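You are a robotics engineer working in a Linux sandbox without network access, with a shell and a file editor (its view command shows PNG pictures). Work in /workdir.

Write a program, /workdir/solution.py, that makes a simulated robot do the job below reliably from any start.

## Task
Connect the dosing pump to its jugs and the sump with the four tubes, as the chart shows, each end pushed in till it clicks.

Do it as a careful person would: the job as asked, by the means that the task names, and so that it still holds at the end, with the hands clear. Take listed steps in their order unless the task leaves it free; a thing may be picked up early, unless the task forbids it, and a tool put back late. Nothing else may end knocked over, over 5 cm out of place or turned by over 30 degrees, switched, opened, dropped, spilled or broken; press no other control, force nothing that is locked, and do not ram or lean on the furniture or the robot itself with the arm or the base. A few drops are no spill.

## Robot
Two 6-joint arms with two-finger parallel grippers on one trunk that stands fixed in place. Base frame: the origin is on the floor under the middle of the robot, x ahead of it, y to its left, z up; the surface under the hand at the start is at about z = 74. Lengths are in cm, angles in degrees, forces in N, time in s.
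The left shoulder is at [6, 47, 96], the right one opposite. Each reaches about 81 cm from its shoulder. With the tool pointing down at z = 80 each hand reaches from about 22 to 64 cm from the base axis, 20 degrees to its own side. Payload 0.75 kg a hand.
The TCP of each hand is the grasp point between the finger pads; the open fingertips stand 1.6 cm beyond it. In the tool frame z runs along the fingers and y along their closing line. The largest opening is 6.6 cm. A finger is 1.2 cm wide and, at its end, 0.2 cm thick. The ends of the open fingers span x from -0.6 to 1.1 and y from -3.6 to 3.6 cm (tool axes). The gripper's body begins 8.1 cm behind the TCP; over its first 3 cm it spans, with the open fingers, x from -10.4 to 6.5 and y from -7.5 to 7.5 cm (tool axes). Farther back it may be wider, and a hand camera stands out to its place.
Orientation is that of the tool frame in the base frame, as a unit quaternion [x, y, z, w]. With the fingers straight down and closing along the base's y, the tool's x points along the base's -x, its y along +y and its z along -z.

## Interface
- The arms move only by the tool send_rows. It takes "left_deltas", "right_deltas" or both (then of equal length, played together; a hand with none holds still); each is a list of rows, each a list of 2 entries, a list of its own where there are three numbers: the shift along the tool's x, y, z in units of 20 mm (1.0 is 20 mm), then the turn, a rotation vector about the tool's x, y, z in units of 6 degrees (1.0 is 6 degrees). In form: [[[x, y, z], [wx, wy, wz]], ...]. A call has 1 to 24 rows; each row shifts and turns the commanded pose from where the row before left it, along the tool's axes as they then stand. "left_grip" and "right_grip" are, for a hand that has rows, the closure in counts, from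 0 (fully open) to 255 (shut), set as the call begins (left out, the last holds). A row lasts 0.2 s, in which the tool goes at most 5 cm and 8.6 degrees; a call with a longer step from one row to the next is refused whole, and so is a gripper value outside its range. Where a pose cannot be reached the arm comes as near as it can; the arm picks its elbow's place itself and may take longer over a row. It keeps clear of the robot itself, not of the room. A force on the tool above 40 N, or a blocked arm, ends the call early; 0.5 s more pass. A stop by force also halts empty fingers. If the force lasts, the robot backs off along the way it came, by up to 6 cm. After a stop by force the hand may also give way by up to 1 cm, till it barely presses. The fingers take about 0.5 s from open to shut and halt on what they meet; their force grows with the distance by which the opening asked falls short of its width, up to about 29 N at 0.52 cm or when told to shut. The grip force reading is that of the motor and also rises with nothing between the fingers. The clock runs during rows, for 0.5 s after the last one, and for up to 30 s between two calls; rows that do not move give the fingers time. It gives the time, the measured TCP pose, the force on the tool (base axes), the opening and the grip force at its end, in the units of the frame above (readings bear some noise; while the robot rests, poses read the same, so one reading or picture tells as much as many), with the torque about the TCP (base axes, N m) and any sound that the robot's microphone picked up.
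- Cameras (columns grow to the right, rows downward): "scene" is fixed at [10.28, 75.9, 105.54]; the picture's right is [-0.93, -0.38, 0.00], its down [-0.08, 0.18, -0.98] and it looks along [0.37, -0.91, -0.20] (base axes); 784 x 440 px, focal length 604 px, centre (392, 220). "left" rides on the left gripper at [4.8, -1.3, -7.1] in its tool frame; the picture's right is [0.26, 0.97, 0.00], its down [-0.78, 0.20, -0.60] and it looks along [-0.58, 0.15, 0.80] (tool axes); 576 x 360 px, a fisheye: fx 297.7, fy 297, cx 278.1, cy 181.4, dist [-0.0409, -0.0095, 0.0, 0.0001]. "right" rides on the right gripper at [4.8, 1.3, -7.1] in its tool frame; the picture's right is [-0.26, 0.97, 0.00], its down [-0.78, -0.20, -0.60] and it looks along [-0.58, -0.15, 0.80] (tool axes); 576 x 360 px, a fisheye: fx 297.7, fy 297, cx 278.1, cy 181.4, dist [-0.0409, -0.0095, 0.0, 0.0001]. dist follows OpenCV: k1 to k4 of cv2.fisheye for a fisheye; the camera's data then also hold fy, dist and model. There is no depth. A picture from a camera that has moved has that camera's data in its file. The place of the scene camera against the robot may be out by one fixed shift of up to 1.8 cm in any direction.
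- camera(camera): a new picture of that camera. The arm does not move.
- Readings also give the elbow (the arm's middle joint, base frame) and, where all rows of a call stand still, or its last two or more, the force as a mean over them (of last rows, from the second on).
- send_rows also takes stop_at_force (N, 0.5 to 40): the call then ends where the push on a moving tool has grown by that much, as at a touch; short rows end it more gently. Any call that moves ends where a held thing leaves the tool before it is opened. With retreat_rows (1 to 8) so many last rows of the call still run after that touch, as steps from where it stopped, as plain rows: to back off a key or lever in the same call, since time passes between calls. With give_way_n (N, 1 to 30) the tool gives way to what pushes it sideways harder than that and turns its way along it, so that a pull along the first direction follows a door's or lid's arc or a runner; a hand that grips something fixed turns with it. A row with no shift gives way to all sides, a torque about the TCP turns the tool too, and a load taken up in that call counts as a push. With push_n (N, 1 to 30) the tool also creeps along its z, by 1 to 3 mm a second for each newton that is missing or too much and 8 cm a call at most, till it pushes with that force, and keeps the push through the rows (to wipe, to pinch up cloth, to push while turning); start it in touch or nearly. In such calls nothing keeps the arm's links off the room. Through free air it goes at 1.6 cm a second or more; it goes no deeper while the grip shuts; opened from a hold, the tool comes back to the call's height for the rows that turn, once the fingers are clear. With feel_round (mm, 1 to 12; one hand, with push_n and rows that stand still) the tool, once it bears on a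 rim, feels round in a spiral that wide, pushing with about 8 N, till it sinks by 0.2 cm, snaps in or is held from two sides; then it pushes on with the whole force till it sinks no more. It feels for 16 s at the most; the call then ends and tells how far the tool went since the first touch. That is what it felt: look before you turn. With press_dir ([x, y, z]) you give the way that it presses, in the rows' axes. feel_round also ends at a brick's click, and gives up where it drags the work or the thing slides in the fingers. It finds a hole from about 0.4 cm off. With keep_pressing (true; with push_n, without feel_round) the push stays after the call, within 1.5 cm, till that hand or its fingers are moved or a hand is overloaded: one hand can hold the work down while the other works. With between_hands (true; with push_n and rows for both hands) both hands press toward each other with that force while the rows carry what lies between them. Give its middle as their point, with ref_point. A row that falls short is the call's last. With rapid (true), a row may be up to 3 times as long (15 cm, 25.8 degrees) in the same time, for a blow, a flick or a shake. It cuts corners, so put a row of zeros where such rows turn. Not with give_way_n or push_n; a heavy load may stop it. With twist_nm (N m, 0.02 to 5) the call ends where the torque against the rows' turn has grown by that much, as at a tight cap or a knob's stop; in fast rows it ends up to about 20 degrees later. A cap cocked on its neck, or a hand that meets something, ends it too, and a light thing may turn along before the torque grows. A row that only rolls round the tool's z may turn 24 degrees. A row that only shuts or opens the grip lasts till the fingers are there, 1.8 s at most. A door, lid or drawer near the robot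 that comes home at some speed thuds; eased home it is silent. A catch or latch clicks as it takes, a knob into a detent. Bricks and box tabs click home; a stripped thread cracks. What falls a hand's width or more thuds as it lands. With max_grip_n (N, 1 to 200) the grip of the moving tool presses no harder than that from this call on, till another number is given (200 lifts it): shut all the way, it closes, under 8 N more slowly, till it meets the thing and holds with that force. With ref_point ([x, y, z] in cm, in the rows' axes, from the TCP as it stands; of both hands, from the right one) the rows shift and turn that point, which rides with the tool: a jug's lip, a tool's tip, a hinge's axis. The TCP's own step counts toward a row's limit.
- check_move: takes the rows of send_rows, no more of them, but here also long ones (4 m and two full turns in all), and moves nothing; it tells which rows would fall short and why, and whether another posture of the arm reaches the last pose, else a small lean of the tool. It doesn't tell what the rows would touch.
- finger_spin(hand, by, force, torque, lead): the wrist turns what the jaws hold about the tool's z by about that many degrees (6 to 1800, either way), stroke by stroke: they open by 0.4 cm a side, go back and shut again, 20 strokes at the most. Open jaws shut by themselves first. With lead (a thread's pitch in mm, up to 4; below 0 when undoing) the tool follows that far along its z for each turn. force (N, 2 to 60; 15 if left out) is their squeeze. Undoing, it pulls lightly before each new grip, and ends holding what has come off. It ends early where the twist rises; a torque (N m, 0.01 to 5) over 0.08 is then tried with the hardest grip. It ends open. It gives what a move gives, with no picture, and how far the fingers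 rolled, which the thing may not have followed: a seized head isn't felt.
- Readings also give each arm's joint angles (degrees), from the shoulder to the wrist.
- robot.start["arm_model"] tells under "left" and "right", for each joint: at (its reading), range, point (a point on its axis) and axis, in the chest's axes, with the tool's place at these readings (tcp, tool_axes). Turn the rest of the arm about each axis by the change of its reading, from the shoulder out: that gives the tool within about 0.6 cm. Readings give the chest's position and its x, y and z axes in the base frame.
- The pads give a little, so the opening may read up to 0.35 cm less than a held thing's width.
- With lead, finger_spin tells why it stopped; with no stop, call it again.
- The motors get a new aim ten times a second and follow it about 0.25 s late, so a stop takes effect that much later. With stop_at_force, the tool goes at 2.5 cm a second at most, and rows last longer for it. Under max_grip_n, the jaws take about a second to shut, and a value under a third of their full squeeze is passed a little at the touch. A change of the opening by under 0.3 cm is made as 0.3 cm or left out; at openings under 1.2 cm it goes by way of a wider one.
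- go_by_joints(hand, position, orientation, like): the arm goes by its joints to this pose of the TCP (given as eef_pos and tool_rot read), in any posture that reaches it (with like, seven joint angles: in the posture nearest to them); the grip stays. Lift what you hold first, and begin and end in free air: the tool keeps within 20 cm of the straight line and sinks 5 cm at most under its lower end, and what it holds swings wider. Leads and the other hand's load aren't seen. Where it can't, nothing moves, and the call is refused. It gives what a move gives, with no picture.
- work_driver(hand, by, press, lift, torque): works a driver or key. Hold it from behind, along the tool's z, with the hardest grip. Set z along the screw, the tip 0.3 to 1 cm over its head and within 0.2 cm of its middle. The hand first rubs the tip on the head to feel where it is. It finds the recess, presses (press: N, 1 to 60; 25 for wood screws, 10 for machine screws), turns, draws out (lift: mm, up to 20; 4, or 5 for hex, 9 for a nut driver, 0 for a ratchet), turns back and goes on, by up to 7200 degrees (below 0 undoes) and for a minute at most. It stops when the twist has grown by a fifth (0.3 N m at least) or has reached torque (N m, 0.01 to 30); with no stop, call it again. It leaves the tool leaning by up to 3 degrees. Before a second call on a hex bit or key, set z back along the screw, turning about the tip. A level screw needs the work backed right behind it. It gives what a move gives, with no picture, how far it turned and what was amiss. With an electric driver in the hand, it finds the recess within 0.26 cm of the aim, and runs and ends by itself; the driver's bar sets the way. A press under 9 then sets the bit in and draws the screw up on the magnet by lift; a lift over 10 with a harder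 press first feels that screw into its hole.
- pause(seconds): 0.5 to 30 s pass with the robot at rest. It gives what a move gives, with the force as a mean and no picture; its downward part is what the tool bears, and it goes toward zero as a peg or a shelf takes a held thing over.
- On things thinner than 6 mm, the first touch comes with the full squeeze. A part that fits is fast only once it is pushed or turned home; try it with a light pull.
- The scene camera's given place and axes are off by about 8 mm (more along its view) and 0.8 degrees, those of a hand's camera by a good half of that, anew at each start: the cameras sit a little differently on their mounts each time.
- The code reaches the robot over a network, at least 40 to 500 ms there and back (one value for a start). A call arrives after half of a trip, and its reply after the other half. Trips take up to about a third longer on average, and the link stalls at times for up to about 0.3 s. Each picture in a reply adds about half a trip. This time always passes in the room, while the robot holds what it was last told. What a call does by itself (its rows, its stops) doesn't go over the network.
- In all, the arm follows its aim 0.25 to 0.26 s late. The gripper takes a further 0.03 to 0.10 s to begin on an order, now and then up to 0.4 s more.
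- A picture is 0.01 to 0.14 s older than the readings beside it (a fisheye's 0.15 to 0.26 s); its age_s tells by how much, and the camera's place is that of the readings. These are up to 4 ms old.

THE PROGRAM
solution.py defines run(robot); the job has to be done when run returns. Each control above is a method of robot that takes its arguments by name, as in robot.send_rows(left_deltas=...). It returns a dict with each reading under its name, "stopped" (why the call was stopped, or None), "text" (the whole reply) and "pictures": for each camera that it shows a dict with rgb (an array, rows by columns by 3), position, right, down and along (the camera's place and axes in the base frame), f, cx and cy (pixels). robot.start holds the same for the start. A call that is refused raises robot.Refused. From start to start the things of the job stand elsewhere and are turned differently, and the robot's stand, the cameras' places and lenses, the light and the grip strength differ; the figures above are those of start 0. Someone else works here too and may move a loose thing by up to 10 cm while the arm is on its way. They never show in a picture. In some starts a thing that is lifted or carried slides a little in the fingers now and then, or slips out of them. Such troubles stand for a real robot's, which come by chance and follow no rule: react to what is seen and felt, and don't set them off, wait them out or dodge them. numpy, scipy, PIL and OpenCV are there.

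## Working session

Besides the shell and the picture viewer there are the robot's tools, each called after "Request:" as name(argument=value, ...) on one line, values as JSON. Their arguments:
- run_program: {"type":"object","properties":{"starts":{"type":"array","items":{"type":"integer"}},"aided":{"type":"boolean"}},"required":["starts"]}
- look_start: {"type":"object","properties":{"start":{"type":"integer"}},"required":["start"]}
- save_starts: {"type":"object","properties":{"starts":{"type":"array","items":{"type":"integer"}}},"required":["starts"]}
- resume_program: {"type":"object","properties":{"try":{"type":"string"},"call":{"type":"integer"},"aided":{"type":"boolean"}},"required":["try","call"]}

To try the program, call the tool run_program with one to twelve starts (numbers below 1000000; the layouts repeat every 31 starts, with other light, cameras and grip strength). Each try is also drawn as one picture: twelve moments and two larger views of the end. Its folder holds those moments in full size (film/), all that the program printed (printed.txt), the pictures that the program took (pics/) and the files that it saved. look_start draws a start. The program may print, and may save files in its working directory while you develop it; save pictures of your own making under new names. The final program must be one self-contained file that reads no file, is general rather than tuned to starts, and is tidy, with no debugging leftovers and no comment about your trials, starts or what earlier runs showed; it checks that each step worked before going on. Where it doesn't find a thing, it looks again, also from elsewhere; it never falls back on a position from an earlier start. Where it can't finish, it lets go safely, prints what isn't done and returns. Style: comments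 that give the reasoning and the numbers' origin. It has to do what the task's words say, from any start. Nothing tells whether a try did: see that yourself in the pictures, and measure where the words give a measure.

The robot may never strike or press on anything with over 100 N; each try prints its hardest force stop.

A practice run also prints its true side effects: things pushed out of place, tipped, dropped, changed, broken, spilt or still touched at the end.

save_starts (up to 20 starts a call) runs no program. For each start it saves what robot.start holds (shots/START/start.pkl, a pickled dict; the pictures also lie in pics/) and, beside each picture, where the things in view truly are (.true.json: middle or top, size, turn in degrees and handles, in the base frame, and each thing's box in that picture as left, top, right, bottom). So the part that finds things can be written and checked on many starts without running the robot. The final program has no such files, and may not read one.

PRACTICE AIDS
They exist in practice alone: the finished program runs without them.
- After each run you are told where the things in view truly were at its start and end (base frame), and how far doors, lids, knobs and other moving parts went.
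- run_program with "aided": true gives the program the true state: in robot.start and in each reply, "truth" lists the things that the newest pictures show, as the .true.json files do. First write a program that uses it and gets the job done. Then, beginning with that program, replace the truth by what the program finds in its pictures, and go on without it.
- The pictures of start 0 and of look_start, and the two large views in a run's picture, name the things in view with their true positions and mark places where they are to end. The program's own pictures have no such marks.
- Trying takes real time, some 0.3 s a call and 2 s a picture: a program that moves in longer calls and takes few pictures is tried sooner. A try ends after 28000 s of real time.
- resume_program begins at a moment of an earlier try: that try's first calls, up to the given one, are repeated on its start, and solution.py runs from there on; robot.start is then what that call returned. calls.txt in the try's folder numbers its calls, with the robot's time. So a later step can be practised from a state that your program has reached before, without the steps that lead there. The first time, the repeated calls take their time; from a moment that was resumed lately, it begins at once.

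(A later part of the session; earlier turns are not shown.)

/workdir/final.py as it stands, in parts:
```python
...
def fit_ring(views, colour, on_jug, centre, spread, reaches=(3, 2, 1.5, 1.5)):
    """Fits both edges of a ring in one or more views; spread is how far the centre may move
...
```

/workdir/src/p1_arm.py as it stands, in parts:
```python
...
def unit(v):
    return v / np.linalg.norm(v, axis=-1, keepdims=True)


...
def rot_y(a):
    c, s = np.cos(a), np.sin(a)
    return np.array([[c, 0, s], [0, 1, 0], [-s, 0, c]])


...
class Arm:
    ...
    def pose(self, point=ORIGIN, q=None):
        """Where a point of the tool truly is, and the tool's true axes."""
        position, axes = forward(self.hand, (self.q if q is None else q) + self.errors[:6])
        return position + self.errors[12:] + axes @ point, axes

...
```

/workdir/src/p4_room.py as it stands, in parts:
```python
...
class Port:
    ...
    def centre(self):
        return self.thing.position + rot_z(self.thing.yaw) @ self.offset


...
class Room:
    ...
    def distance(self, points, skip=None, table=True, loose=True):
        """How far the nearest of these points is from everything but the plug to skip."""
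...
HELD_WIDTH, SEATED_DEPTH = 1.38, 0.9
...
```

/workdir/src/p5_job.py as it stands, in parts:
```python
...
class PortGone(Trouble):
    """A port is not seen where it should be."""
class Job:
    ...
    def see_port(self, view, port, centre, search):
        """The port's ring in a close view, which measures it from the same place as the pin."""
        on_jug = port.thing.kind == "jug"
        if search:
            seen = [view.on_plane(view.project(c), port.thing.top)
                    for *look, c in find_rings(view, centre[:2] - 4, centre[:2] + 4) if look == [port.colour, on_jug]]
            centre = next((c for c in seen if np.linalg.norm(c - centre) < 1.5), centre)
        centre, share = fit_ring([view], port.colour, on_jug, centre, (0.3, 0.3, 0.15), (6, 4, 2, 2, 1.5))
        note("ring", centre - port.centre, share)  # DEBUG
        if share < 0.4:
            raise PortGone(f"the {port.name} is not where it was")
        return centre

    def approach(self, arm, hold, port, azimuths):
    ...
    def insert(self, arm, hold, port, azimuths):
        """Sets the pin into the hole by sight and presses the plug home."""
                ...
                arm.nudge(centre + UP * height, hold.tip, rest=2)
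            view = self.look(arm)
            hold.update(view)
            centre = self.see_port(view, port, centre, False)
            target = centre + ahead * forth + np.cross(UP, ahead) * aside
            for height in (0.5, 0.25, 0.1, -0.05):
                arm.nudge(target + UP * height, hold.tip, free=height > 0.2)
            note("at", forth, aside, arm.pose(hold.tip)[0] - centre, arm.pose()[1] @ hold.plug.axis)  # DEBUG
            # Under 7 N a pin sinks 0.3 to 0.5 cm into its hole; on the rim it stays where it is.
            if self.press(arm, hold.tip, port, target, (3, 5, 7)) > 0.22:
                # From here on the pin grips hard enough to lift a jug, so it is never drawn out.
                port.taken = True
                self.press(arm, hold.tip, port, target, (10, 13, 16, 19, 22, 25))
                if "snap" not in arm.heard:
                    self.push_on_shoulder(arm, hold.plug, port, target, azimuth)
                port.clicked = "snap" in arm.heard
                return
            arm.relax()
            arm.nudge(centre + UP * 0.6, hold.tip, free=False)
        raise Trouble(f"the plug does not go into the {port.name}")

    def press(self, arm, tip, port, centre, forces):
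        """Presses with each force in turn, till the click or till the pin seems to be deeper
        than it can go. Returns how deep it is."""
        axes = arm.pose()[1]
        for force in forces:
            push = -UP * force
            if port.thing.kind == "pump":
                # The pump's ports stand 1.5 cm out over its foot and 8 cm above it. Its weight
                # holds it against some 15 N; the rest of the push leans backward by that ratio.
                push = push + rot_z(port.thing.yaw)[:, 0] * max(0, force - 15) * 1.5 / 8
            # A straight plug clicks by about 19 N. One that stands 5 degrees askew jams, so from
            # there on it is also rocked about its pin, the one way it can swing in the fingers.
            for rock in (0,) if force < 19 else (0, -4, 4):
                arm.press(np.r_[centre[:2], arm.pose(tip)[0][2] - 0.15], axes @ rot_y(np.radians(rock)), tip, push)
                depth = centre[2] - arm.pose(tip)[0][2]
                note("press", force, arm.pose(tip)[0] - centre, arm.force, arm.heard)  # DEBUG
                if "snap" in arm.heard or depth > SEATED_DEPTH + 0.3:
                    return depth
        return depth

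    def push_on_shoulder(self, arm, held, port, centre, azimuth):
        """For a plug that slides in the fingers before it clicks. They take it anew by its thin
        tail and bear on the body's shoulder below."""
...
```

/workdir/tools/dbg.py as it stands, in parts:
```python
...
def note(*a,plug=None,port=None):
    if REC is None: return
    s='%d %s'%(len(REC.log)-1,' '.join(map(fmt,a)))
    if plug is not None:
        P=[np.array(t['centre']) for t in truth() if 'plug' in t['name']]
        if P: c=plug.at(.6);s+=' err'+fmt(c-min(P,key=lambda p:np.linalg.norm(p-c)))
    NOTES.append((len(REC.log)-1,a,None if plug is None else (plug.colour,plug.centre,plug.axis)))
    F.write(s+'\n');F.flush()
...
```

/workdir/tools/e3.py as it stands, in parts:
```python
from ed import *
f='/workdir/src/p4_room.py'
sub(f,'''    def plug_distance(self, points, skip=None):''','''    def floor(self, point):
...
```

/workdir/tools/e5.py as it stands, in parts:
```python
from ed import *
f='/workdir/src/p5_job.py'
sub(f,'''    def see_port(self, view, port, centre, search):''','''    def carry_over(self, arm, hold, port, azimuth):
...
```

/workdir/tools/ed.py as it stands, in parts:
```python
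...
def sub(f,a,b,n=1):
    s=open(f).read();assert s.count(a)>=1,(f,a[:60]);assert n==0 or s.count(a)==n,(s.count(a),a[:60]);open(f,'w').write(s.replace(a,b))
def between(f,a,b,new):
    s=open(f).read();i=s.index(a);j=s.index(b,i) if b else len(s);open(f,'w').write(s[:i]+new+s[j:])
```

```bash
cd /workdir; cat src/p2_see.py
```

```text
from p1_arm import *  # PART

# ---------------------------------------------------------------------------------------
# Pictures
# ---------------------------------------------------------------------------------------

COLOURS = ("red", "blue")
# The table top's colour ratios in white light; they give each camera's white balance.
TABLE_TINT = np.array([1.0, 0.885, 0.735])


def sample(image, pixels):
    """Bilinear look-up of any array of pixels; zero outside the picture."""
    flat = pixels.reshape(-1, 2).astype(np.float32)
    padded = np.vstack([flat, np.zeros((-len(flat) % 512, 2), np.float32)]).reshape(-1, 512, 2)
    values = cv2.remap(image, padded, None, cv2.INTER_LINEAR)
    return values.reshape((-1,) + image.shape[2:])[:len(flat)].reshape(pixels.shape[:-1] + image.shape[2:])


def colour_maps(image):
    """How clearly red and how clearly blue each pixel is, from 0 to 1."""
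    red, green, blue = np.moveaxis(image, -1, 0)
    return {"red": ramp((red - green) / (red + 20), 0.2, 0.45), "blue": ramp((blue - red) / (blue + 20), 0.08, 0.33)}


class Camera:
    """A hand's fisheye camera: its lens, its nominal mount and its white balance."""

    def __init__(self, arm):
        picture = arm.robot.start["pictures"][arm.hand]
        self.arm = arm
        self.focal = np.array([picture["f"], picture["fy"]])
        self.middle = np.array([picture["cx"], picture["cy"]])
        self.distortion = np.array(picture["dist"])
        u, _, v = np.linalg.svd(np.array([picture["right"], picture["down"], picture["along"]], float).T)
        self.mount_axes = arm.read_axes.T @ u @ v
        self.mount_position = arm.read_axes.T @ (np.array(picture["position"]) - arm.read_position)
        self.gains = None

    def mount(self):
        """The calibrated place and axes of the camera in the tool frame."""
        errors = self.arm.errors
        return self.mount_position + errors[6:9], turn(errors[9:12]) @ self.mount_axes

    def stretch(self, angle):
        return 1 + np.polyval([*self.distortion[::-1], 0], angle ** 2)

    def project(self, local):
        radius = np.hypot(local[..., 0], local[..., 1]) + 1e-12
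        angle = np.arctan2(radius, local[..., 2])
        return local[..., :2] * (angle * self.stretch(angle) / radius)[..., None] * self.focal + self.middle

    def unproject(self, pixels):
        flat = (pixels - self.middle) / self.focal
        radius = np.linalg.norm(flat, axis=-1) + 1e-12
        angle = radius
        for _ in range(8):
            angle = radius / self.stretch(angle)
        return np.concatenate([flat * (np.sin(angle) / radius)[..., None], np.cos(angle)[..., None]], -1)

    def look(self):
        return View(self, self.arm.robot.camera(camera=self.arm.hand)["pictures"][self.arm.hand]["rgb"])


class View:
    """One picture, the pose it was taken from, and maps of what its pixels look like."""

    def __init__(self, camera, rgb):
        self.camera, self.q, self.plugs = camera, camera.arm.q.copy(), {}
        self.place()
        if camera.gains is None:
            # The strip between the robot and the things is mostly bare table.
            strip = np.array([[x, y, TABLE] for x in np.arange(26, 42, 0.5) for y in np.arange(-35, 35, 0.5)])
            seen = sample(rgb.astype(np.float32), self.project(strip))
            seen = seen[(seen[:, 0] > 90) & (seen.max(1) < 252)]
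            camera.gains = TABLE_TINT / np.median(seen / seen[:, :1], 0) if len(seen) else np.ones(3)
        self.image = cv2.GaussianBlur(rgb.astype(np.float32), (0, 0), 0.6) * camera.gains.astype(np.float32)
        red, green, blue = np.moveaxis(self.image, -1, 0)
        self.tint = {"red": red - green, "blue": blue - red}
        self.coloured = colour_maps(self.image)
        self.white = ramp(blue / (red + 1), 0.78, 0.9) * ramp(green, 55, 90) * (1 - self.coloured["blue"])
        self.pale = self.image.min(2)

    def place(self):
        position, axes = self.camera.mount()
        self.centre, self.tool = self.camera.arm.pose(position, self.q)
        self.axes = self.tool @ axes

    def in_tool_frame(self):
        """The same picture for things that ride with the hand."""
        view = copy.copy(self)
        view.centre, view.axes = self.camera.mount()
        return view

    def project(self, points):
        return self.camera.project((points - self.centre) @ self.axes)

    def rays(self, pixels):
        return self.camera.unproject(pixels) @ self.axes.T

    def on_plane(self, pixels, height):
        rays = self.rays(pixels)
        return self.centre + rays * ((height - self.centre[2]) / rays[..., 2])[..., None]

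    def slopes(self, points):
        """Pixels per cm along x, y and z at these points."""
        pixels = self.project(points)
        return np.stack([(self.project(points + e * 0.01) - pixels) * 100 for e in np.eye(3)], -1)

    def normals(self, points, tangents, outward):
        """Picture directions square to the tangents of an edge, on its outward side."""
        slopes = self.slopes(points)
        normals = unit(np.einsum("nij,nj->ni", slopes, tangents)[:, ::-1] * [1, -1])
        return normals * np.sign(np.einsum("ni,nij,nj->n", normals, slopes, outward))[:, None], slopes


def find_edges(image, pixels, normals, reach):
    """How far along each normal the image falls most steeply, and how steeply. In a colour
    image any change counts, and the outermost clear one is taken: a highlight on metal has
    far steeper edges than the metal's outline. One with colour inside it is a tube's edge."""
    margin = np.ceil(reach) + 1
    steps = np.arange(-margin, margin + 0.01, 0.5)
    profile = sample(image, pixels[:, None] + steps[:, None] * normals[:, None])
    fall, steps = profile[:, :-2] - profile[:, 2:], steps[1:-1]
    if image.ndim == 3:
        fall = np.linalg.norm(fall, axis=-1) / np.sqrt(3)
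        fall = np.pad(fall, ((0, 0), (1, 1)), constant_values=np.inf)
        peaks = (fall[:, 1:-1] >= fall[:, :-2]) & (fall[:, 1:-1] > fall[:, 2:])
        inner = sample(image, pixels[:, None] + (steps[:, None] - 1.5) * normals[:, None])
        fall = fall[:, 1:-1] * (sum(colour_maps(inner).values()) < 0.5)
        clear = peaks & (fall > np.maximum(5, 0.2 * fall.max(1, keepdims=True)))
        liking = fall * np.exp(-0.5 * (steps / (1.2 * reach)) ** 2) + 1000 * clear * (steps + margin)
    else:
        liking = fall * np.exp(-0.5 * (steps / (1.2 * reach)) ** 2)
    index = np.argmax(liking, 1).clip(1, len(steps) - 2)
    before, peak, after = (fall[np.arange(len(index)), index + k] for k in (-1, 0, 1))
    between = np.clip(0.5 * (before - after) / np.minimum(before - 2 * peak + after, -1e-6), -1, 1)
    inside = ((pixels > 3) & (pixels < np.array(image.shape[1::-1]) - 4)).all(1)
    return steps[index] + 0.5 * between, peak * inside


def robust_step(slopes, misses, weights, prior_slopes, prior_misses, scale):
    """A least-squares step in which misses far beyond scale count for little."""
    step = np.zeros(slopes.shape[1])
    for _ in range(5):
        w = weights / (1 + ((misses - slopes @ step) / scale) ** 2)
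        step = np.linalg.solve(slopes.T @ (slopes * w[:, None]) + prior_slopes.T @ prior_slopes,
                               slopes.T @ (w * misses) + prior_slopes.T @ prior_misses)
    return step


# ---------------------------------------------------------------------------------------
# Ports: flat rings round a hole, white on a jug's coloured lid, else coloured on black
# ---------------------------------------------------------------------------------------

RING_OUTER, RING_INNER = 1.1, 0.58
JUG_TOP, PUMP_TOP, SUMP_TOP = 84.5, 81.9, 84.55


def fit_ring(views, colour, on_jug, centre, spread, reaches=(3, 2, 1.5, 1.5)):
    """Fits both edges of a ring in one or more views; spread is how far the centre may move
    along x, y and z. Returns the centre and the share of edge points that agree."""
    angles = np.linspace(0, 2 * np.pi, 48, endpoint=False)
    radial = np.tile(np.column_stack([np.cos(angles), np.sin(angles), 0 * angles]), (2, 1))
    radii, outward = np.repeat([RING_OUTER, RING_INNER], 48), np.repeat([1, -1], 48)
    prior = np.diag(1 / np.r_[spread, 0.3])
    # The unknowns: the centre's shift and how many pixels blur widens the ring by.
    state = np.zeros(4)
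    for reach in reaches:
        rows, misses, weights = [], [], []
        points = centre + state[:3] + radial * radii[:, None]
        for view in views:
            normals, slopes = view.normals(points, np.cross(UP, radial), radial * outward[:, None])
            offset, steepness = find_edges(view.tint[colour] * (-1 if on_jug else 1), view.project(points),
                                           normals, reach)
            rows.append(np.column_stack([np.einsum("ni,nij->nj", normals, slopes), np.ones(96)]))
            misses.append(offset - state[3])
            weights.append(ramp(steepness / max(np.percentile(steepness, 80), 4), 0.2, 0.6))
        rows, misses, weights = map(np.concatenate, (rows, misses, weights))
        step = robust_step(rows, misses, weights / 0.6 ** 2, prior, -prior @ state, 0.3 * reach)
        state += step
    return centre + state[:3], np.mean((weights > 0.5) & (abs(misses - rows @ step) < 0.6))


def find_rings(view, low=(33, -56), high=(72, 50)):
    """All rings between two corners, as (colour, on a jug, centre). The picture is flattened
    onto a plane between the heights of the ports and matched against a ring."""
    scale, height = 8, (PUMP_TOP + JUG_TOP) / 2
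    x, y = np.meshgrid(*(np.arange(a, b, 1 / scale) for a, b in zip(low, high)), indexing="ij")
    plane = np.stack([x, y, np.full_like(x, height)], -1)
    pixels = view.project(plane).astype(np.float32)
    # Seen flatter than 20 degrees or from over 45 cm, a ring is only a few pixels thick.
    distance = np.linalg.norm(plane - view.centre, axis=-1)
    usable = (view.centre[2] - height > 0.34 * distance) & (distance < 45)
    radius = np.hypot(*np.mgrid[-12:13, -12:13]) / scale
    disc, ring = radius <= 1.5, (radius >= RING_INNER) & (radius <= RING_OUTER)
    around, core = disc & (radius > 1.27), (radius > 0.7) & (radius < 1.0)

    def mean(image, mask):
        return cv2.filter2D(image, -1, (mask / mask.sum()).astype(np.float32))

    light = cv2.remap(view.image.max(2), pixels, None, cv2.INTER_LINEAR)
    pale = cv2.remap(view.pale, pixels, None, cv2.INTER_LINEAR)
    looks_right = {True: mean(pale, core) > 1.3 * np.maximum(mean(pale, around), mean(pale, radius < 0.45)),
                   False: mean(light, around) < 1.1 * mean(light, core)}
    found = []
    for colour in COLOURS:
        tint = cv2.remap(np.maximum(view.tint[colour], 0), pixels, None, cv2.INTER_LINEAR)
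        deviation = np.sqrt(np.maximum(mean(tint ** 2, disc) - mean(tint, disc) ** 2, 0) + 9)
        for on_jug in (True, False):
            pattern = ~ring & (radius > 0.4) if on_jug else ring
            pattern = cv2.GaussianBlur(pattern.astype(np.float32), (0, 0), 1.1)
            pattern = (pattern - pattern[disc].mean()) * disc / pattern[disc].std() / disc.sum()
            score = cv2.filter2D(tint, -1, pattern) / deviation * usable * looks_right[on_jug]
            for i, j in zip(*np.nonzero((score > 0.55) & (score >= cv2.dilate(score, np.ones((13, 13)))))):
                centre, share = fit_ring([view], colour, on_jug, plane[i, j], (3, 3, 3))
                if share > 0.6:
                    found.append((colour, on_jug, centre))
    return found


# ---------------------------------------------------------------------------------------
# Plugs: a metal pin, a white body with a coloured band, a white tail and the tube
# ---------------------------------------------------------------------------------------

# Places along the plug's axis from the middle of its band, and radii, measured in close-ups.
PIN_TIP, BODY_FRONT, BAND_HALF, SHOULDER_AT, TAIL_END = 2.63, 1.72, 0.3, -0.65, -1.49
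BODY_RADIUS, TAIL_RADIUS, PIN_RADIUS = 0.75, 0.4, 0.26


class Plug:
    """A plug's colour, the middle of its band and the way its pin points."""

    def __init__(self, colour, centre, axis, score=1.0):
        self.colour, self.centre, self.axis, self.score = colour, centre, axis, score

    def at(self, along):
        return self.centre + self.axis * along

    @property
    def dip(self):
        return np.arcsin(-self.axis[2])

    def moved(self, position, axes):
        return Plug(self.colour, position + axes @ self.centre, axes @ self.axis, self.score)


def rest_height(dip):
    """The band's height over the table when the plug dips by this angle, on its body or pin."""
    return max(BODY_RADIUS * np.cos(dip) + (BODY_FRONT - 0.15) * np.sin(dip),
               PIN_RADIUS + (PIN_TIP - PIN_RADIUS) * np.sin(dip))


def find_plugs(view, colour, dips=(0,), floor=TABLE, near=None, least=0.4):
    """Plugs resting on a floor, best first. Each coloured pixel beside a white one is tried as
    the band, with every heading and dip (degrees), against the look of a plug."""
    coloured = view.coloured[colour]
    rows, columns = np.nonzero((coloured > 0.35) & (cv2.dilate(view.white, np.ones((15, 15))) > 0.6))
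    pixels = np.column_stack([columns, rows]).astype(float)
    pixels = pixels[view.rays(pixels)[:, 2] < -0.4]
    spots = view.on_plane(pixels, floor + 1.4)
    keep = (spots[:, 0] > 15) & (spots[:, 0] < 75) & (abs(spots[:, 1]) < 60)
    if near is not None:
        keep &= np.linalg.norm((spots - near[0])[:, :2], axis=1) < near[1]
    if not keep.any():
        return []
    pixels = pixels[keep][np.unique(np.round(spots[keep, :2] / 0.17), axis=0, return_index=True)[1]]

    def patch(places, angles, radius):
        return [(s, radius * np.sin(np.radians(a)), radius * np.cos(np.radians(a)) - BODY_RADIUS)
                for s in places for a in angles]

    parts = [patch([0], [-45, -20, 0, 20, 45], 0.75), patch([0.7, 1.05, 1.4], [-40, 0, 40], 0.75),
             patch([-0.5], [-25, 0, 25], 0.68) + patch([-1.05], [0], 0.35), patch([-1.9, -2.3], [0], 0.2),
             patch([0, 0.6, 1.2], [-90, 90], 1.15)]
    ends, template = np.cumsum([len(part) for part in parts])[:-1], np.concatenate(parts)
    looks = np.dstack([coloured, view.white]).astype(np.float32)
    best = [(0.0, None, None)] * len(pixels)
    for dip in np.radians(dips):
        height = floor + rest_height(dip)
        spots = view.on_plane(pixels, height + 0.6)
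        toward, slopes = unit(view.centre - spots), view.slopes(spots)
        for angle in range(0, 360, 10):
            axis = heading(angle) * np.cos(dip) - UP * np.sin(dip)
            facing = unit(toward - np.outer(toward @ axis, axis))
            frame = slopes @ np.stack([np.broadcast_to(axis, facing.shape), np.cross(axis, facing), facing], -1)
            seen = sample(looks, pixels[:, None] + template @ frame.transpose(0, 2, 1))
            band, body, tail, tube, beside = (part.mean(1) for part in np.split(seen, ends, 1))
            score = (band[:, 0] * body[:, 1] ** 1.5 * (0.25 + 0.75 * tail[:, 1]) * (1 - tail[:, 0])
                     * (0.4 + 0.6 * tube[:, 0]) * (1 - 0.8 * beside.sum(1).clip(0, 1)))
            for i in np.nonzero(score > least)[0]:
                if score[i] > best[i][0]:
                    ray = spots[i] - BODY_RADIUS * facing[i] - view.centre
                    best[i] = score[i], view.centre + ray * (height - view.centre[2]) / ray[2], axis
    plugs = []
    for score, centre, axis in sorted((b for b in best if b[0]), key=lambda b: -b[0]):
        if all(np.linalg.norm(view.project(centre) - view.project(p.centre))
               > 1.2 * view.camera.focal[0] / np.linalg.norm(centre - view.centre) for p in plugs):
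            plugs.append(Plug(colour, centre, axis, score))
    return plugs


def plug_edges(view, plug):
    """The plug's edges as a view sees them: for each kind the map that falls across them,
    their points, tangents and outward directions."""
    axis, toward = plug.axis, view.centre - plug.centre
    level = toward - (toward @ axis) * axis
    facing = unit(level)
    side = np.cross(axis, facing)

    def arcs(along, radius, span, count, sense):
        angles = np.radians(np.linspace(-span, span, count))[:, None]
        return (plug.at(along) + radius * (facing * np.cos(angles) + side * np.sin(angles)),
                side * np.cos(angles) - facing * np.sin(angles), np.tile(axis * sense, (count, 1)))

    def flanks(first, last, radius, count):
        cosine = radius / np.linalg.norm(level)
        sense = np.repeat([1, -1], count)[:, None]
        along = np.tile(np.linspace(first, last, count), 2)[:, None]
        return (plug.at(along) + radius * (facing * cosine + side * sense * np.sqrt(1 - cosine ** 2)),
                np.tile(axis, (2 * count, 1)), side * sense)

    ball = plug.at(PIN_TIP - PIN_RADIUS)
    sight = unit(view.centre - ball)
    ahead = unit(axis - (axis @ sight) * sight)
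    angles = np.radians([-40, -20, 0, 20, 40])[:, None]
    rim = ahead * np.cos(angles) + np.cross(sight, ahead) * np.sin(angles)
    tint = view.tint[plug.colour]
    return [(tint, *arcs(BAND_HALF, BODY_RADIUS, 60, 11, 1)),
            (tint, *arcs(-BAND_HALF, BODY_RADIUS, 60, 11, -1)),
            (tint, *flanks(-0.15, 0.15, BODY_RADIUS, 3)),
            (view.pale, *flanks(0.45, 1.45, BODY_RADIUS, 9)),
            (tint, *arcs(TAIL_END, TAIL_RADIUS, 22, 4, 1)),
            (view.image, *flanks(-1.35, -1.0, TAIL_RADIUS, 4)),
            (view.image, *flanks(2.05, 2.4, PIN_RADIUS, 4)),
            (view.image, ball + PIN_RADIUS * rim, np.cross(sight, rim), rim)]


def fit_plug(views, plug, up, spread, reaches=(4, 3, 2, 1.5, 1.5)):
    """Fits a plug's edges in one or more views. spread says how far it may shift (cm) along
    its axis, sideways and along `up`, and swing (degrees) sideways and along `up`. The score
    of the result is the share of edge points that agree."""
    sideways = unit(np.cross(up, plug.axis))
    frame = np.column_stack([plug.axis, sideways, np.cross(plug.axis, sideways)])
    prior = np.diag(1 / np.r_[spread[:3], np.radians(spread[3:]), 0.3, 0.3])
    # The unknowns: shift, swing, and how many pixels blur widens the band and the body by.
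    state = np.zeros(7)

    def fitted():
        return Plug(plug.colour, plug.centre + frame @ state[:3], unit(frame @ np.r_[1, state[3:5]]))

    for reach in reaches:
        rows, misses, weights, now = [], [], [], fitted()
        for view in views:
            for kind, (image, points, tangents, outward) in enumerate(plug_edges(view, now)):
                normals, slopes = view.normals(points, tangents, outward)
                offset, steepness = find_edges(image, view.project(points), normals, reach)
                shift = np.einsum("ni,nij->nj", normals, slopes)
                swing = np.cross(points - now.centre, shift) @ np.column_stack([frame[:, 2], -frame[:, 1]])
                blur = np.tile([image is view.tint[plug.colour], image is view.pale], (len(points), 1))
                rows.append(np.column_stack([shift @ frame, swing, blur]))
                misses.append(offset - blur @ state[5:])
                weights.append(ramp(steepness, 2, 8))
        rows, misses, weights = map(np.concatenate, (rows, misses, weights))
        step = robust_step(rows, misses, weights / 0.7 ** 2, prior, -prior @ state, 0.35 * reach)
        state += step
    result = fitted()
    result.score = np.mean((weights > 0.5) & (abs(misses - rows @ step) < 0.9))
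    return result


def settle(view, plug):
    """Refines a plug in one view and slides it along the line of sight till it rests on the table."""
    plug = fit_plug([view], plug, UP, (0.5, 0.5, 0.5, 20, 20), (3, 2, 1.5))
    ray, height = plug.centre - view.centre, TABLE + rest_height(max(0, plug.dip))
    return Plug(plug.colour, view.centre + ray * (height - view.centre[2]) / ray[2], plug.axis)


def triangulate(views, plugs):
    """The plug that two views show as these two, or None if their lines of sight do not meet."""
    eyes = np.array([view.centre for view in views])
    rays = unit(np.array([plug.centre for plug in plugs]) - eyes)
    lengths = np.linalg.lstsq(rays.T * [1, -1], eyes[1] - eyes[0], rcond=None)[0]
    ends = eyes + rays * lengths[:, None]
    if np.linalg.norm(ends[0] - ends[1]) > 0.6 or not 0.2 < ends[0][2] - TABLE < 12:
        return None
    # The axis lies in one plane through each camera.
    planes = unit(np.cross(rays, [plug.axis for plug in plugs]))
    axis = np.linalg.solve(planes.T @ planes + 0.03 * np.eye(3), plugs[0].axis + plugs[1].axis)
    return Plug(plugs[0].colour, ends.mean(0), unit(axis))


def see_plugs(views, colour, around):
    """Plugs in any attitude, within 30 cm of a place, that the last view and an earlier one agree on."""
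    for view in views:
        if colour not in view.plugs:
            view.plugs[colour] = [settle(view, plug) for plug in find_plugs(
                view, colour, (0, 20, 35, 50, 65), near=(around, 30), least=0.3)[:6]]
    found = []
    for other in views[:-1]:
        pair = [views[-1], other]
        ours, theirs = (view.plugs[colour] for view in pair)
        for guess in ours + theirs + [triangulate(pair, (a, b)) for a in ours for b in theirs]:
            if guess is not None:
                plug = fit_plug(pair, guess, UP, (0.6, 0.6, 0.6, 20, 20), (6, 4, 3, 2, 1.5, 1.5))
                hover = plug.centre[2] - TABLE - rest_height(max(0, plug.dip))
                if plug.score > 0.55 and hover > -0.6:
                    found.append((plug.score - 0.1 * min(abs(hover), 2), plug))
    plugs = []
    for _, plug in sorted(found, key=lambda entry: -entry[0]):
        # Two plugs side by side also seem to meet at a false height, on the same lines of sight.
        if all(unit(plug.centre - view.centre) @ unit(known.centre - view.centre) < 0.999
               for known in plugs for view in views):
            plugs.append(plug)
    return plugs
```

```bash
cd /workdir; cat src/p3_map.py; cat tools/ed.py tools/build.py dev_solution.py; cat tools/t52.py
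```

```text
from p2_see import *  # PART

# ---------------------------------------------------------------------------------------
# Calibration: the rings and plugs, seen from many poses, show each arm's errors
# ---------------------------------------------------------------------------------------

# Expected sizes of Arm.errors: the hand lies 2 to 6 degrees from its reading, mostly through
# the wrist joints, and a camera sits about 4 mm and half a degree off on its mount.
ERROR_SPREAD = np.r_[np.radians([1.0, 0.7, 0.7, 3.0, 2.0, 2.0]), [0.4] * 3, np.radians([0.4] * 3), [0.3] * 3]
# The corners of the open fingers that stand out farthest in the picture, in the tool frame.
FINGERTIPS = np.array([[0.77, 3.4, 1.77], [0.77, -3.4, 1.77]])


class Mark:
    """A ring or a lying plug as a point in the room, with the pixels at which views saw it."""

    def __init__(self, kind, colour, centre, height, height_spread, view, axis=None):
        self.kind, self.colour, self.axis = kind, colour, axis
        self.height, self.height_spread = height, height_spread
        self.sightings = [(view, view.project(centre))]
        self.centre = view.on_plane(self.sightings[0][1], height)


def find_marks(view):
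    marks = []
    for colour, on_jug, centre in find_rings(view):
        kind, height, spread = ("jug", JUG_TOP, 0.05) if on_jug else ("port", (PUMP_TOP + SUMP_TOP) / 2, 1.5)
        marks.append(Mark(kind, colour, centre, height, spread, view))
    for colour in COLOURS:
        for plug in find_plugs(view, colour):
            plug = fit_plug([view], plug, UP, (1, 1, 0.01, 15, 1), (2, 1.5, 1.5))
            if plug.score > 0.55:
                marks.append(Mark("plug", colour, plug.centre, TABLE + BODY_RADIUS, 0.1, view, plug.axis))
    return marks


def find_fingertips(views):
    """The fingertips' pixels. The fingers are all that stays dark in one camera's views."""
    light = np.percentile([view.image.mean(2) for view in views], 75, axis=0).astype(np.float32)
    view, window = views[0].in_tool_frame(), np.stack(np.mgrid[-45:45:0.25, -45:45:0.25], -1)
    found = []
    for tip in FINGERTIPS:
        pixel, beyond = view.project(np.array([tip, tip + [0.1, -0.02 * tip[1], 0.15]]))
        patch = sample(light, pixel + window)
        dark = (pixel + window)[patch <= np.percentile(patch, (3, 80)).mean()]
        found.append(dark[np.argmax(dark @ (beyond - pixel))])
    return np.array(found)


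class Calibration:
    """A bundle adjustment of both arms' errors and all marks, grown view by view."""

    def __init__(self, arms, freedom=1.0):
        self.arms, self.views, self.marks, self.fingertips = list(arms), [], [], []
        self.prior = np.concatenate([arm.errors for arm in self.arms])
        self.spread = np.tile(ERROR_SPREAD, 2) * freedom
        self.covariance = np.diag(self.spread ** 2)

    def linearise(self, view, indices):
        """Where marks should appear in a view, how that changes with the unknowns, and how
        many pixels a sighting may be off: a third of a pixel and half a millimetre."""
        arm = view.camera.arm
        points = np.array([self.marks[i].centre for i in indices])
        slopes = view.slopes(points)
        motion = np.zeros((6, 15))
        motion[:, :6] = jacobian(arm.hand, view.q + arm.errors[:6], view.camera.mount()[0])
        motion[:3, 6:9], motion[3:, 9:12], motion[:3, 12:] = view.tool, view.tool, np.eye(3)
        rows = np.zeros((len(points), 2, 30 + 3 * len(self.marks)))
        first = 15 * self.arms.index(arm)
        for row, index, point, slope in zip(rows, indices, points, slopes):
            row[:, first:first + 15] = -slope @ (motion[:3] + np.cross(motion[3:].T, point - view.centre).T)
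            row[:, 30 + 3 * index:33 + 3 * index] = slope
        noise = np.hypot(0.35, 0.05 * view.camera.focal[0] / np.linalg.norm(points - view.centre, axis=1))
        return view.project(points), rows, noise * [1.5 if self.marks[i].kind == "plug" else 1 for i in indices]

    def add_fingertips(self, arm):
        """They tell where the camera sits on its mount far better than things in the room do."""
        views = [view for view in self.views if view.camera.arm is arm]
        self.fingertips.append((views[0], find_fingertips(views)))

    def linearise_fingertips(self, view):
        view = view.in_tool_frame()
        rows = np.zeros((2, 2, 30 + 3 * len(self.marks)))
        first = 15 * self.arms.index(view.camera.arm) + 6
        for row, tip, slope in zip(rows, FINGERTIPS, view.slopes(FINGERTIPS)):
            row[:, first:first + 6] = -slope @ np.hstack([np.eye(3), np.cross(np.eye(3), tip - view.centre).T])
        return view.project(FINGERTIPS), rows, np.full(2, 0.7)

    def match(self, view, seen):
        """Pairs new sightings with known marks. Like things lie closer together than the pose
        is known at first, so whole sets of pairs are weighed: each pair in turn starts a set,
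        and every pair taken narrows down where the others must be."""
        pairs = [(i, j) for i, new in enumerate(seen) for j, old in enumerate(self.marks)
                 if (new.kind, new.colour) == (old.kind, old.colour)
                 and (new.axis is None or new.axis @ old.axis > 0.9)
                 and np.linalg.norm(new.centre - old.centre) < 9]
        if not pairs:
            return {}
        expected, rows, noise = self.linearise(view, [j for _, j in pairs])
        rows = rows.reshape(2 * len(pairs), -1)
        all_misses = (np.array([seen[i].sightings[0][1] for i, _ in pairs]) - expected).ravel()
        all_spread = rows @ self.covariance @ rows.T + np.diag(np.repeat(1.5 * noise, 2) ** 2)
        best = 0, {}
        for k in range(len(pairs)):
            misses, spread, total, chosen = all_misses, all_spread, 0, {}

            def gain(n):
                # Log odds against a new mark, which could turn up anywhere in 300 x 300 pixels.
                part, miss = spread[2 * n:2 * n + 2, 2 * n:2 * n + 2], misses[2 * n:2 * n + 2]
                return np.log(300 ** 2 / (2 * np.pi * np.sqrt(np.linalg.det(part)))) - miss @ np.linalg.solve(part, miss) / 2

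            while k is not None:
                total += gain(k)
                chosen[pairs[k][0]] = pairs[k][1]
                part = slice(2 * k, 2 * k + 2)
                pull = spread[:, part] @ np.linalg.inv(spread[part, part])
                misses, spread = misses - pull @ misses[part], spread - pull @ spread[part]
                gains = {n: gain(n) for n, (i, j) in enumerate(pairs) if i not in chosen and j not in chosen.values()}
                k = max(gains, key=gains.get) if gains and max(gains.values()) > 0 else None
            if total > best[0]:
                best = total, chosen
        return best[1]

    def add(self, view):
        view.place()
        seen = find_marks(view)
        chosen = self.match(view, seen)
        for i, mark in enumerate(seen):
            if i in chosen:
                self.marks[chosen[i]].sightings += mark.sightings
            else:
                self.marks.append(mark)
        self.views.append(view)
        self.solve()

    def solve(self):
        """Returns the median miss of the sightings, in units of their noise."""
        for _ in range(3):
            size = 30 + 3 * len(self.marks)
            weight = np.r_[self.spread, [s for m in self.marks for s in (30, 30, m.height_spread)]] ** -2.0
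            away = np.r_[np.concatenate([arm.errors for arm in self.arms]) - self.prior,
                         [s for m in self.marks for s in (0, 0, m.centre[2] - m.height)]]
            matrix, right, sizes = np.diag(weight), -weight * away, [0.0]
            groups = [(pixels, *self.linearise_fingertips(view)) for view, pixels in self.fingertips]
            for view in self.views:
                seen = {i: pixel for i, m in enumerate(self.marks) for v, pixel in m.sightings if v is view}
                if seen:
                    groups.append((np.array(list(seen.values())), *self.linearise(view, list(seen))))
            for pixels, expected, rows, noise in groups:
                misses, rows = pixels - expected, rows.reshape(-1, size)
                sizes += list(np.linalg.norm(misses, axis=1) / noise)
                trust = np.repeat(1 / (noise ** 2 + (misses ** 2).sum(1) / 9), 2)
                matrix += rows.T @ (rows * trust[:, None])
                right += rows.T @ (trust * misses.ravel())
            self.covariance = np.linalg.inv(matrix)
            step = self.covariance @ right
            for arm, change in zip(self.arms, step[:30].reshape(2, 15)):
                arm.errors = arm.errors + change
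            for mark, change in zip(self.marks, step[30:].reshape(-1, 3)):
                mark.centre = mark.centre + change
            for view in self.views:
                view.place()
        return np.median(sizes)

    def finish(self):
        """Once the heights tell the pump's rings from the sump's, those heights are known exactly."""
        for mark in self.marks:
            if mark.kind == "port" and len(mark.sightings) > 1:
                mark.kind, mark.height = min(("pump", PUMP_TOP), ("sump", SUMP_TOP),
                                             key=lambda top: abs(top[1] - mark.centre[2]))
                mark.height_spread = 0.05
        self.solve()
        return self.solve()
import re
def sub(f,a,b,n=1):
    s=open(f).read();assert s.count(a)>=1,(f,a[:60]);assert n==0 or s.count(a)==n,(s.count(a),a[:60]);open(f,'w').write(s.replace(a,b))
def between(f,a,b,new):
    s=open(f).read();i=s.index(a);j=s.index(b,i) if b else len(s);open(f,'w').write(s[:i]+new+s[j:])
import re
parts=[open(f'/workdir/src/{p}.py').read() for p in ('p1_arm','p2_see','p3_map','p4_room','p5_job')]
s='\n\n'.join('\n'.join(l for l in p.splitlines() if '# PART' not in l and '# DEBUG' not in l).strip()+'\n' for p in parts)
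assert 'note(' not in s
open('/workdir/final.py','w').write(s);compile(s,'final','exec');print(len(s.splitlines()),'lines')
import sys;sys.path.insert(0,'/workdir/tools');sys.path.insert(0,'/workdir/src')
import dbg,p5_job
def run(robot): dbg.harness(p5_job,robot)
"""first plug's curl misalignment against the free plug's rest"""
import sys,glob,pickle,numpy as np
np.set_printoptions(precision=1,suppress=True,linewidth=200)
B=lambda v:np.degrees(np.arctan2(v[1],v[0]));W_=lambda a:(a+180)%360-180
R=[]
for d in sorted(sum((glob.glob(f'/workdir/runs/{g}*') for g in sys.argv[1].split(',')),[])):
    try: S=pickle.load(open(d+'/state.pkl','rb'));N=S['notes']
    except Exception: continue
    W=[i for i,n in enumerate(N) if n[1][0]=='way'];segs=[N[a:b] for a,b in zip(W,W[1:]+[len(N)])]
    for k,(s,t) in enumerate(zip(segs,segs[1:])):
        if 'pump' in s[0][1][1] or 'pump' not in t[0][1][1]: continue
        H=[n for n in s if n[1][0]=='hang'];I=[n for n in s if n[1][0]=='insert']
        if not H or not I or len(s[0][1][2])<7: continue
        w=s[0][1][2];u=t[0][1][2];curl=w[6];az=I[-1][1][3];away=H[0][1][2];roll=w[4][1]
        port=H[-1][1][1]-5*np.array([np.cos(np.radians(away)),np.sin(np.radians(away)),0]) if H[-1][1][1][2]<100 else None
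        R.append((W_(az+roll+90*curl-away)*curl,d.split('/')[-1][1:].replace('_start',' '),s[0][1][1],w[1][0],int(curl),roll,az,W_(B(u[3])-away)*curl,-np.degrees(np.arcsin(u[3][2])),len(H),[h[1][3] for h in H][2:],
                  np.nan if port is None else np.linalg.norm((u[2]-port)[:2]),np.nan if port is None else W_(B(u[2]-port)-away)*curl,'D' if k and not segs[k-1][0][1][2][5] else ''))
R.sort();print(len(R))
for r in R:
    if not(28<r[8]<39) or abs(r[0])>35: print('%4.0f %-7s %-11s %s c%2d r%3d n%4d | turn%4.0f dip%3.0f | %d %s dist%.1f off%4.0f %s'%r)
A=np.array([[r[0],r[7],r[8],r[11],r[12]] for r in R])
for lo in range(-60,60,10):
    m=(A[:,0]>=lo-5)&(A[:,0]<lo+5)
    if m.any(): print(lo,m.sum(),np.nanmedian(A[m],0)[1:],'dip range',A[m,2].min().round(),A[m,2].max().round())
```

```bash
cd /workdir/tools; cat mkins.py; echo ------; cat t53.py; echo ------; cat t54.py; echo -----; cat notes.py; echo ----; cat dbg.py
```

```text
"""dataset of insertion attempts"""
from off import *
out=[]
for d in sorted(sum((glob.glob(f'/workdir/runs/{g}*') for g in sys.argv[1].split(',')),[])):
    L=pickle.load(open(d+'/log.pkl','rb'));S=pickle.load(open(d+'/state.pkl','rb'));N=S['notes']
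    T=[t for l in L[:60] for t in l[2].get('truth') or []];P=ports(T)
    key={'buffer jug':'buf','calcium jug':'cal','pump A in':'Ai','pump A out':'Ao','pump B in':'Bi','pump B out':'Bo','sump A':'SA','sump B':'SB'}
    I=[i for i,n in enumerate(N) if n[1][0]=='insert']
    for a,b in zip(I,I[1:]+[len(N)]):
        seg=N[a:b];port,hand,az=seg[0][1][1:4];rings=[];hold=[];cur=None
        held=[n for n in N[:a] if n[1][0]=='held'][-1][1]
        for n in seg:
            k=n[1][0]
            if k=='way': break
            if k=='ring': rings.append(np.r_[n[1][1],n[1][2]])
            if k=='hold change': hold.append(n[1][1:])
            if k=='at':
                tr=[t for t in L[n[0]][2].get('truth') or [] if 'plug' in t['name']];p=P.get(key[port])
                t=min(tr,key=lambda t:np.linalg.norm(np.array(t['centre'])-p-[0,0,2.3])) if tr and p is not None else None
                cur=dict(run=d.split('/')[-1],call=n[0],port=port,hand=hand,az=az,rings=np.array(rings),hold=np.array(hold),held=held[1:],shift=n[1][1:3],at=n[1][3],truth=t,P=p,press=[],snap=False,shoulder=False);out.append(cur)
            if k=='shoulder': cur['shoulder']=True
            if k=='press':
                tr=[t for t in L[n[0]][2].get('truth') or [] if 'plug' in t['name']]
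                t=min(tr,key=lambda t:np.linalg.norm(np.array(t['centre'])-cur['P']-[0,0,2.3])) if tr and cur['P'] is not None else None
                if not cur['shoulder']: cur['press'].append((n[1][1],*n[1][2],t['centre'][2]-cur['P'][2] if t else np.nan))
                cur['snap']|='snap' in n[1][4]
    del L
pickle.dump(out,open('/workdir/v/ins.pkl','wb'));print(len(out))
------
from off import *
D=pickle.load(open('/workdir/v/ins.pkl','rb'))
H=[e for e in D if e['snap']];M=[e for e in D if not e['snap']]
d=lambda e:-np.array(e['press'])[:,3]
A=np.array([np.r_[-e['at'][2],d(e)[:4]] for e in H]);print(len(H));print(np.percentile(A,[0,1,5,50,95,100],axis=0))
print('7-3',np.percentile(A[:,3]-A[:,1],[0,1,2,5,10,50,95]),'10-3',np.percentile(A[:,4]-A[:,1],[0,1,2,5,10,50,95]))
for e in sorted(H,key=lambda e:d(e)[2]-d(e)[0])[:8]: print('hit',e['run'],e['port'],d(e)[:6],np.array(e['press'])[:6,4])
for e in sorted(H,key=lambda e:d(e)[2])[:5]: print('hit',e['run'],e['port'],d(e)[:6],np.array(e['press'])[:6,4])
for e in M:
    if 'start222' not in e['run']: print('miss',e['run'],e['port'],e['shift'],d(e)[:6],np.array(e['press'])[:4,4])
print(H[0]['truth'])
------
from off import *
D=[e for e in pickle.load(open('/workdir/v/ins.pkl','rb')) if tuple(e['shift'])==(0,0) and len(e['rings'])==3 and e['truth'] and 'start222' not in e['run'] and 'start110' not in e['run']]
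R=[]
for e in D:
    a=np.radians(e['az']);F=np.array([[np.cos(a),np.sin(a),0],[-np.sin(a),np.cos(a),0],[0,0,1]])
    r=e['rings'][:,:3]@F.T;t=e['truth'];c=np.array(t['centre'])
    err=F@(c-e['P']-e['at']);err[2]-=2.1
    lean=np.degrees(np.arcsin(e['held'][1][2]))-e['hold'][-1][0]
    R.append(np.r_[r[1]-r[0],r[2]-r[1],e['rings'][:,3],err,lean,e['snap'],'jug' in e['port'],'pump' in e['port'],e['hold'][-1][0]])
R=np.array(R);print(len(R))
print('cols: d12(3) d23(3) shares(3) err(3) lean');print(np.percentile(R,[1,5,16,50,84,95,99],axis=0)[:,:13])
for nm,m in (('jug',R[:,14]>0),('pump',R[:,15]>0),('sump',R[:,14]+R[:,15]==0)):
    X=np.c_[np.ones(m.sum()),R[m][:,[0,3]],R[m,16]/10]
    b=np.linalg.lstsq(X,R[m,9],rcond=None)[0];print(nm,m.sum(),'fwd err mean %.2f sd %.2f'%(R[m,9].mean(),R[m,9].std()),'fit',b,'res %.2f'%(R[m,9]-X@b).std(),'side %.2f %.2f'%(R[m,10].mean(),R[m,10].std()),'z %.2f %.2f'%(R[m,11].mean(),R[m,11].std()))
for e,r in zip(D,R):
    if r[8]<.7 or abs(r[3])>.12 or not e['snap'] or abs(r[9])>.25: print(e['run'][1:],e['port'],r[[0,3,5]],r[6:9],r[9:12],'lean %.0f sw %.0f'%(r[12],r[16]),e['snap'])
-----
"""notes.py RUNGLOB [from to]: compact notes; with a range, everything"""
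import sys,glob,re
full=len(sys.argv)>2
for d in sorted(sum((glob.glob(f'/workdir/runs/{g}*') for g in sys.argv[1].split(',')),[])):
  lo=int(sys.argv[2]) if full else 0;hi=int(sys.argv[3]) if full else 9999
  print('\n##',d.split('/')[-1],end='');pr=[]
  for l in open(d+'/notes.txt'):
    w=l.split()
    if not w or not w[0].isdigit():
        if l.strip(): print('\n   ',l.rstrip()[:150],end='')
        continue
    if not lo<=int(w[0])<=hi: continue
    m=re.findall(r'-?\d+\.\d+',l)
    if w[1]=='press': pr.append('%s:%s%s'%(w[2],m[2].replace('-0',''),'!' if 'snap' in l else ''));continue
    if pr: print(' <'+(' '.join(pr) if full else ' '.join(pr[-2:] if '!' in pr[-1] else pr[-3:]))+'>',end='');pr=[]
    if full: print('\n'+re.sub(r'(?<![0-9])0\.','.',l.strip()[:190]),end='');continue
    if w[1]=='way':
        f=list(map(float,m));import math
        print('\n%s %s %s c%.1f (%.0f,%.0f) h%.0f dip%.0f %s%s'%(w[0],' '.join(w[2:w.index(next(x for x in w if x[0]=='('))]),'L' if 'left' in l else 'R',f[0],f[1],f[2],math.degrees(math.atan2(f[5],f[4])),-math.degrees(math.asin(f[6])),re.search(r"\((-?\d+ -?\d+) ",l).group(1)+(" curl"+l.split()[-1][:2] if l.split()[-1][:-1] in("1.00","-1.00") else ""),'' if 'True' in l else ' DETOUR'),end='')
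    elif w[1]=='insert': print(' n'+w[-1],end='')
    elif w[1]=='at' and w[2:4]!=['0','0']: print(' @'+w[2],w[3],end='')
    elif w[1]=='hang': dd=m[3]
    elif w[1]=='held': print(' held%s'%max(m[6:8])[1:],end='')
    elif w[1]=='shoulder': print(' SHOULDER',end='')
    elif w[1]=='lay': print(' lay(%s,%s)'%(m[0][:-3],m[1][:-3]),end='')
    elif w[1] in('P:','EXC'): print('\n  ',l.strip()[:150],end='')
    if w[1]=='insert' and 'dd' in dir() and dd: print(' d'+dd[:-3],end='');dd=None
print()
----
import numpy as np,pickle,traceback,time,cv2
np.set_printoptions(precision=2,suppress=True,linewidth=220)
REC=None;F=None;NOTES=[]
def fmt(x):
    if isinstance(x,(float,np.floating)): return '%.2f'%x
    if isinstance(x,(list,tuple)): return '('+' '.join(map(fmt,x))+')'
    if isinstance(x,np.ndarray): return '['+' '.join('%.2f'%v for v in x.ravel())+']'
    return str(x)
def truth():
    for n,k,r in REC.log[::-1]:
        if r.get('truth'): return r['truth']
    return []
def note(*a,plug=None,port=None):
    if REC is None: return
    s='%d %s'%(len(REC.log)-1,' '.join(map(fmt,a)))
    if plug is not None:
        P=[np.array(t['centre']) for t in truth() if 'plug' in t['name']]
        if P: c=plug.at(.6);s+=' err'+fmt(c-min(P,key=lambda p:np.linalg.norm(p-c)))
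    NOTES.append((len(REC.log)-1,a,None if plug is None else (plug.colour,plug.centre,plug.axis)))
    F.write(s+'\n');F.flush()
class Rec:
    def __init__(s,robot):
        s.robot=robot;s.start=robot.start;s.Refused=robot.Refused;s.log=[('start',{},dict(robot.start))]
    def __getattr__(s,name):
        def f(**k):
            r=getattr(s.robot,name)(**k);s.log.append((name,k,dict(r)));return r
        return f
def harness(M,robot):
    global REC,F
    REC=Rec(robot);F=open('notes.txt','w');jobs=[];init=M.Job.__init__
    def new(self,r): jobs.append(self);init(self,r)
    M.Job.__init__=new
    t=time.time();M.print=lambda s:note('P:',s.replace('(the readings are from after the stop); the commanded pose is now the measured one','').replace('the force on the tool passed its limit','F'))
    try: M.run(REC)
    except Exception as e:
        note('EXC',traceback.format_exc());print('EXC',len(REC.log),repr(e)[:200])
    finally:
        j=jobs[0]
        pickle.dump(REC.log,open('log.pkl','wb'))
        pickle.dump(dict(errors={a.hand:a.errors for a in j.arms},notes=NOTES,things=[(t.position,t.yaw) for t in j.room.things]),open('state.pkl','wb'))
        print('calls',len(REC.log),'taken',sum(p.clicked for t in j.room.things for p in t.ports),'t %.0f cpu %.0f'%(time.time()-t,time.process_time()))
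```

```bash
cd /workdir; cp -r src src_032; cd tools; cat > /tmp/e1.py <<'EOF'
import sys;sys.path.insert(0,'/workdir/tools')
from ed import *
J='/workdir/src/p5_job.py';R='/workdir/src/p4_room.py'
sub(J,'''        centre, share = fit_ring([view], port.colour, on_jug, centre, (0.3, 0.3, 0.15), (6, 4, 2, 2, 1.5))
        note("ring", centre - port.centre, share)  # DEBUG
        if share < 0.4:
            raise PortGone(f"the {port.name} is not where it was")
        return centre
''','''        fitted, share = fit_ring([view], port.colour, on_jug, centre, (0.3, 0.3, 0.15), (6, 4, 2, 2, 1.5))
        if not search:
            # From lower down the ring is a thin ellipse, which tells little about its distance.
            ahead = unit((centre - view.centre) * [1, 1, 0])
            fitted = fitted - 0.75 * ahead * ((fitted - centre) @ ahead)
        note("ring", fitted - port.centre, share)  # DEBUG
        if share < 0.4:
            raise PortGone(f"the {port.name} is not where it was")
        return fitted
''')
between(J,'''            # Under 7 N a pin sinks''','''                if "snap" not in arm.heard:
                    self.push_on_shoulder''','''            if self.enter(arm, hold.tip, port, target):
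                self.press(arm, hold.tip, port, target, (16, 19, 22, 25))
''')
sub(J,'''    def press(self, arm, tip, port, centre, forces):
''','''    def enter(self, arm, tip, port, centre):
        """Presses lightly and tells whether the pin is in the hole. There it sinks 0.3 to 0.5 cm
        deep, by 0.1 cm or more as the push grows; on the rim it stays where it is."""
        first = self.press(arm, tip, port, centre, (3,))
        depth = self.press(arm, tip, port, centre, (5, 7))
        # Once in, the pin grips hard enough to lift a jug, so it is never drawn out again.
        port.taken = depth > min(0.22, first + 0.15)
        if port.taken:
            depth = self.press(arm, tip, port, centre, (10, 13))
        port.taken = "snap" in arm.heard or (port.taken and depth > max(0.3, first + 0.06))
        return port.taken

    def press(self, arm, tip, port, centre, forces):
''')
sub(J,'''        axes = arm.pose()[1]
        for force in forces:
            push''','''        axes, depth = arm.pose()[1], centre[2] - arm.pose(tip)[0][2]
        for force in forces:
            push''')
sub(J,'''                arm.press(np.r_[centre[:2], arm.pose(tip)[0][2] - 0.15], axes @ rot_y(np.radians(rock)), tip, push)
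                depth = centre[2] - arm.pose(tip)[0][2]
                note("press", force, arm.pose(tip)[0] - centre, arm.force, arm.heard)  # DEBUG
                if "snap" in arm.heard or depth > SEATED_DEPTH + 0.3:
                    return depth
''','''                if "snap" in arm.heard or depth > SEATED_DEPTH + 0.3:
                    return depth
                arm.press(centre - UP * (depth + 0.15), axes @ rot_y(np.radians(rock)), tip, push)
                depth = centre[2] - arm.pose(tip)[0][2]
                note("press", force, arm.pose(tip)[0] - centre, arm.force, arm.heard)  # DEBUG
''')
EOF
python /tmp/e1.py; sed -n '/def insert(self/,/def push_on_shoulder/p' ../src/p5_job.py
```

```text
    def insert(self, arm, hold, port, azimuths):
        """Sets the pin into the hole by sight and presses the plug home."""
        azimuth, centre = self.approach(arm, hold, port, azimuths)
        ahead, arm.heard = heading(azimuth), ""
        # The pin finds the hole from about 0.15 cm off. The pictures tell least along the line
        # of sight, so further attempts vary that first.
        for forth, aside in ((0, 0), (-0.2, 0), (0.2, 0), (-0.38, 0), (0, 0.2), (0, -0.2), (0.38, 0)):
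            if (arm.pose()[1] @ hold.plug.axis)[2] > -np.cos(np.radians(2)):
                arm.move(centre + UP * 1.8, upright_axes(hold.plug, azimuth), hold.tip, step=1)
            for height in (1.2, 0.8):
                arm.nudge(centre + UP * height, hold.tip, rest=2)
            view = self.look(arm)
            hold.update(view)
            centre = self.see_port(view, port, centre, False)
            target = centre + ahead * forth + np.cross(UP, ahead) * aside
            for height in (0.5, 0.25, 0.1, -0.05):
                arm.nudge(target + UP * height, hold.tip, free=height > 0.2)
            note("at", forth, aside, arm.pose(hold.tip)[0] - centre, arm.pose()[1] @ hold.plug.axis)  # DEBUG
            if self.enter(arm, hold.tip, port, target):
                self.press(arm, hold.tip, port, target, (16, 19, 22, 25))
                if "snap" not in arm.heard:
                    self.push_on_shoulder(arm, hold.plug, port, target, azimuth)
                port.clicked = "snap" in arm.heard
                return
            arm.relax()
            arm.nudge(centre + UP * 0.6, hold.tip, free=False)
        raise Trouble(f"the plug does not go into the {port.name}")

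    def enter(self, arm, tip, port, centre):
        """Presses lightly and tells whether the pin is in the hole. There it sinks 0.3 to 0.5 cm
        deep, by 0.1 cm or more as the push grows; on the rim it stays where it is."""
        first = self.press(arm, tip, port, centre, (3,))
        depth = self.press(arm, tip, port, centre, (5, 7))
        # Once in, the pin grips hard enough to lift a jug, so it is never drawn out again.
        port.taken = depth > min(0.22, first + 0.15)
        if port.taken:
            depth = self.press(arm, tip, port, centre, (10, 13))
        port.taken = "snap" in arm.heard or (port.taken and depth > max(0.3, first + 0.06))
        return port.taken

    def press(self, arm, tip, port, centre, forces):
        """Presses with each force in turn, till the click or till the pin seems to be deeper
        than it can go. Returns how deep it is."""
        axes, depth = arm.pose()[1], centre[2] - arm.pose(tip)[0][2]
        for force in forces:
            push = -UP * force
            if port.thing.kind == "pump":
                # The pump's ports stand 1.5 cm out over its foot and 8 cm above it. Its weight
                # holds it against some 15 N; the rest of the push leans backward by that ratio.
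                push = push + rot_z(port.thing.yaw)[:, 0] * max(0, force - 15) * 1.5 / 8
            # A straight plug clicks by about 19 N. One that stands 5 degrees askew jams, so from
            # there on it is also rocked about its pin, the one way it can swing in the fingers.
            for rock in (0,) if force < 19 else (0, -4, 4):
                if "snap" in arm.heard or depth > SEATED_DEPTH + 0.3:
                    return depth
                arm.press(centre - UP * (depth + 0.15), axes @ rot_y(np.radians(rock)), tip, push)
                depth = centre[2] - arm.pose(tip)[0][2]
                note("press", force, arm.pose(tip)[0] - centre, arm.force, arm.heard)  # DEBUG
        return depth

    def push_on_shoulder(self, arm, held, port, centre, azimuth):
```

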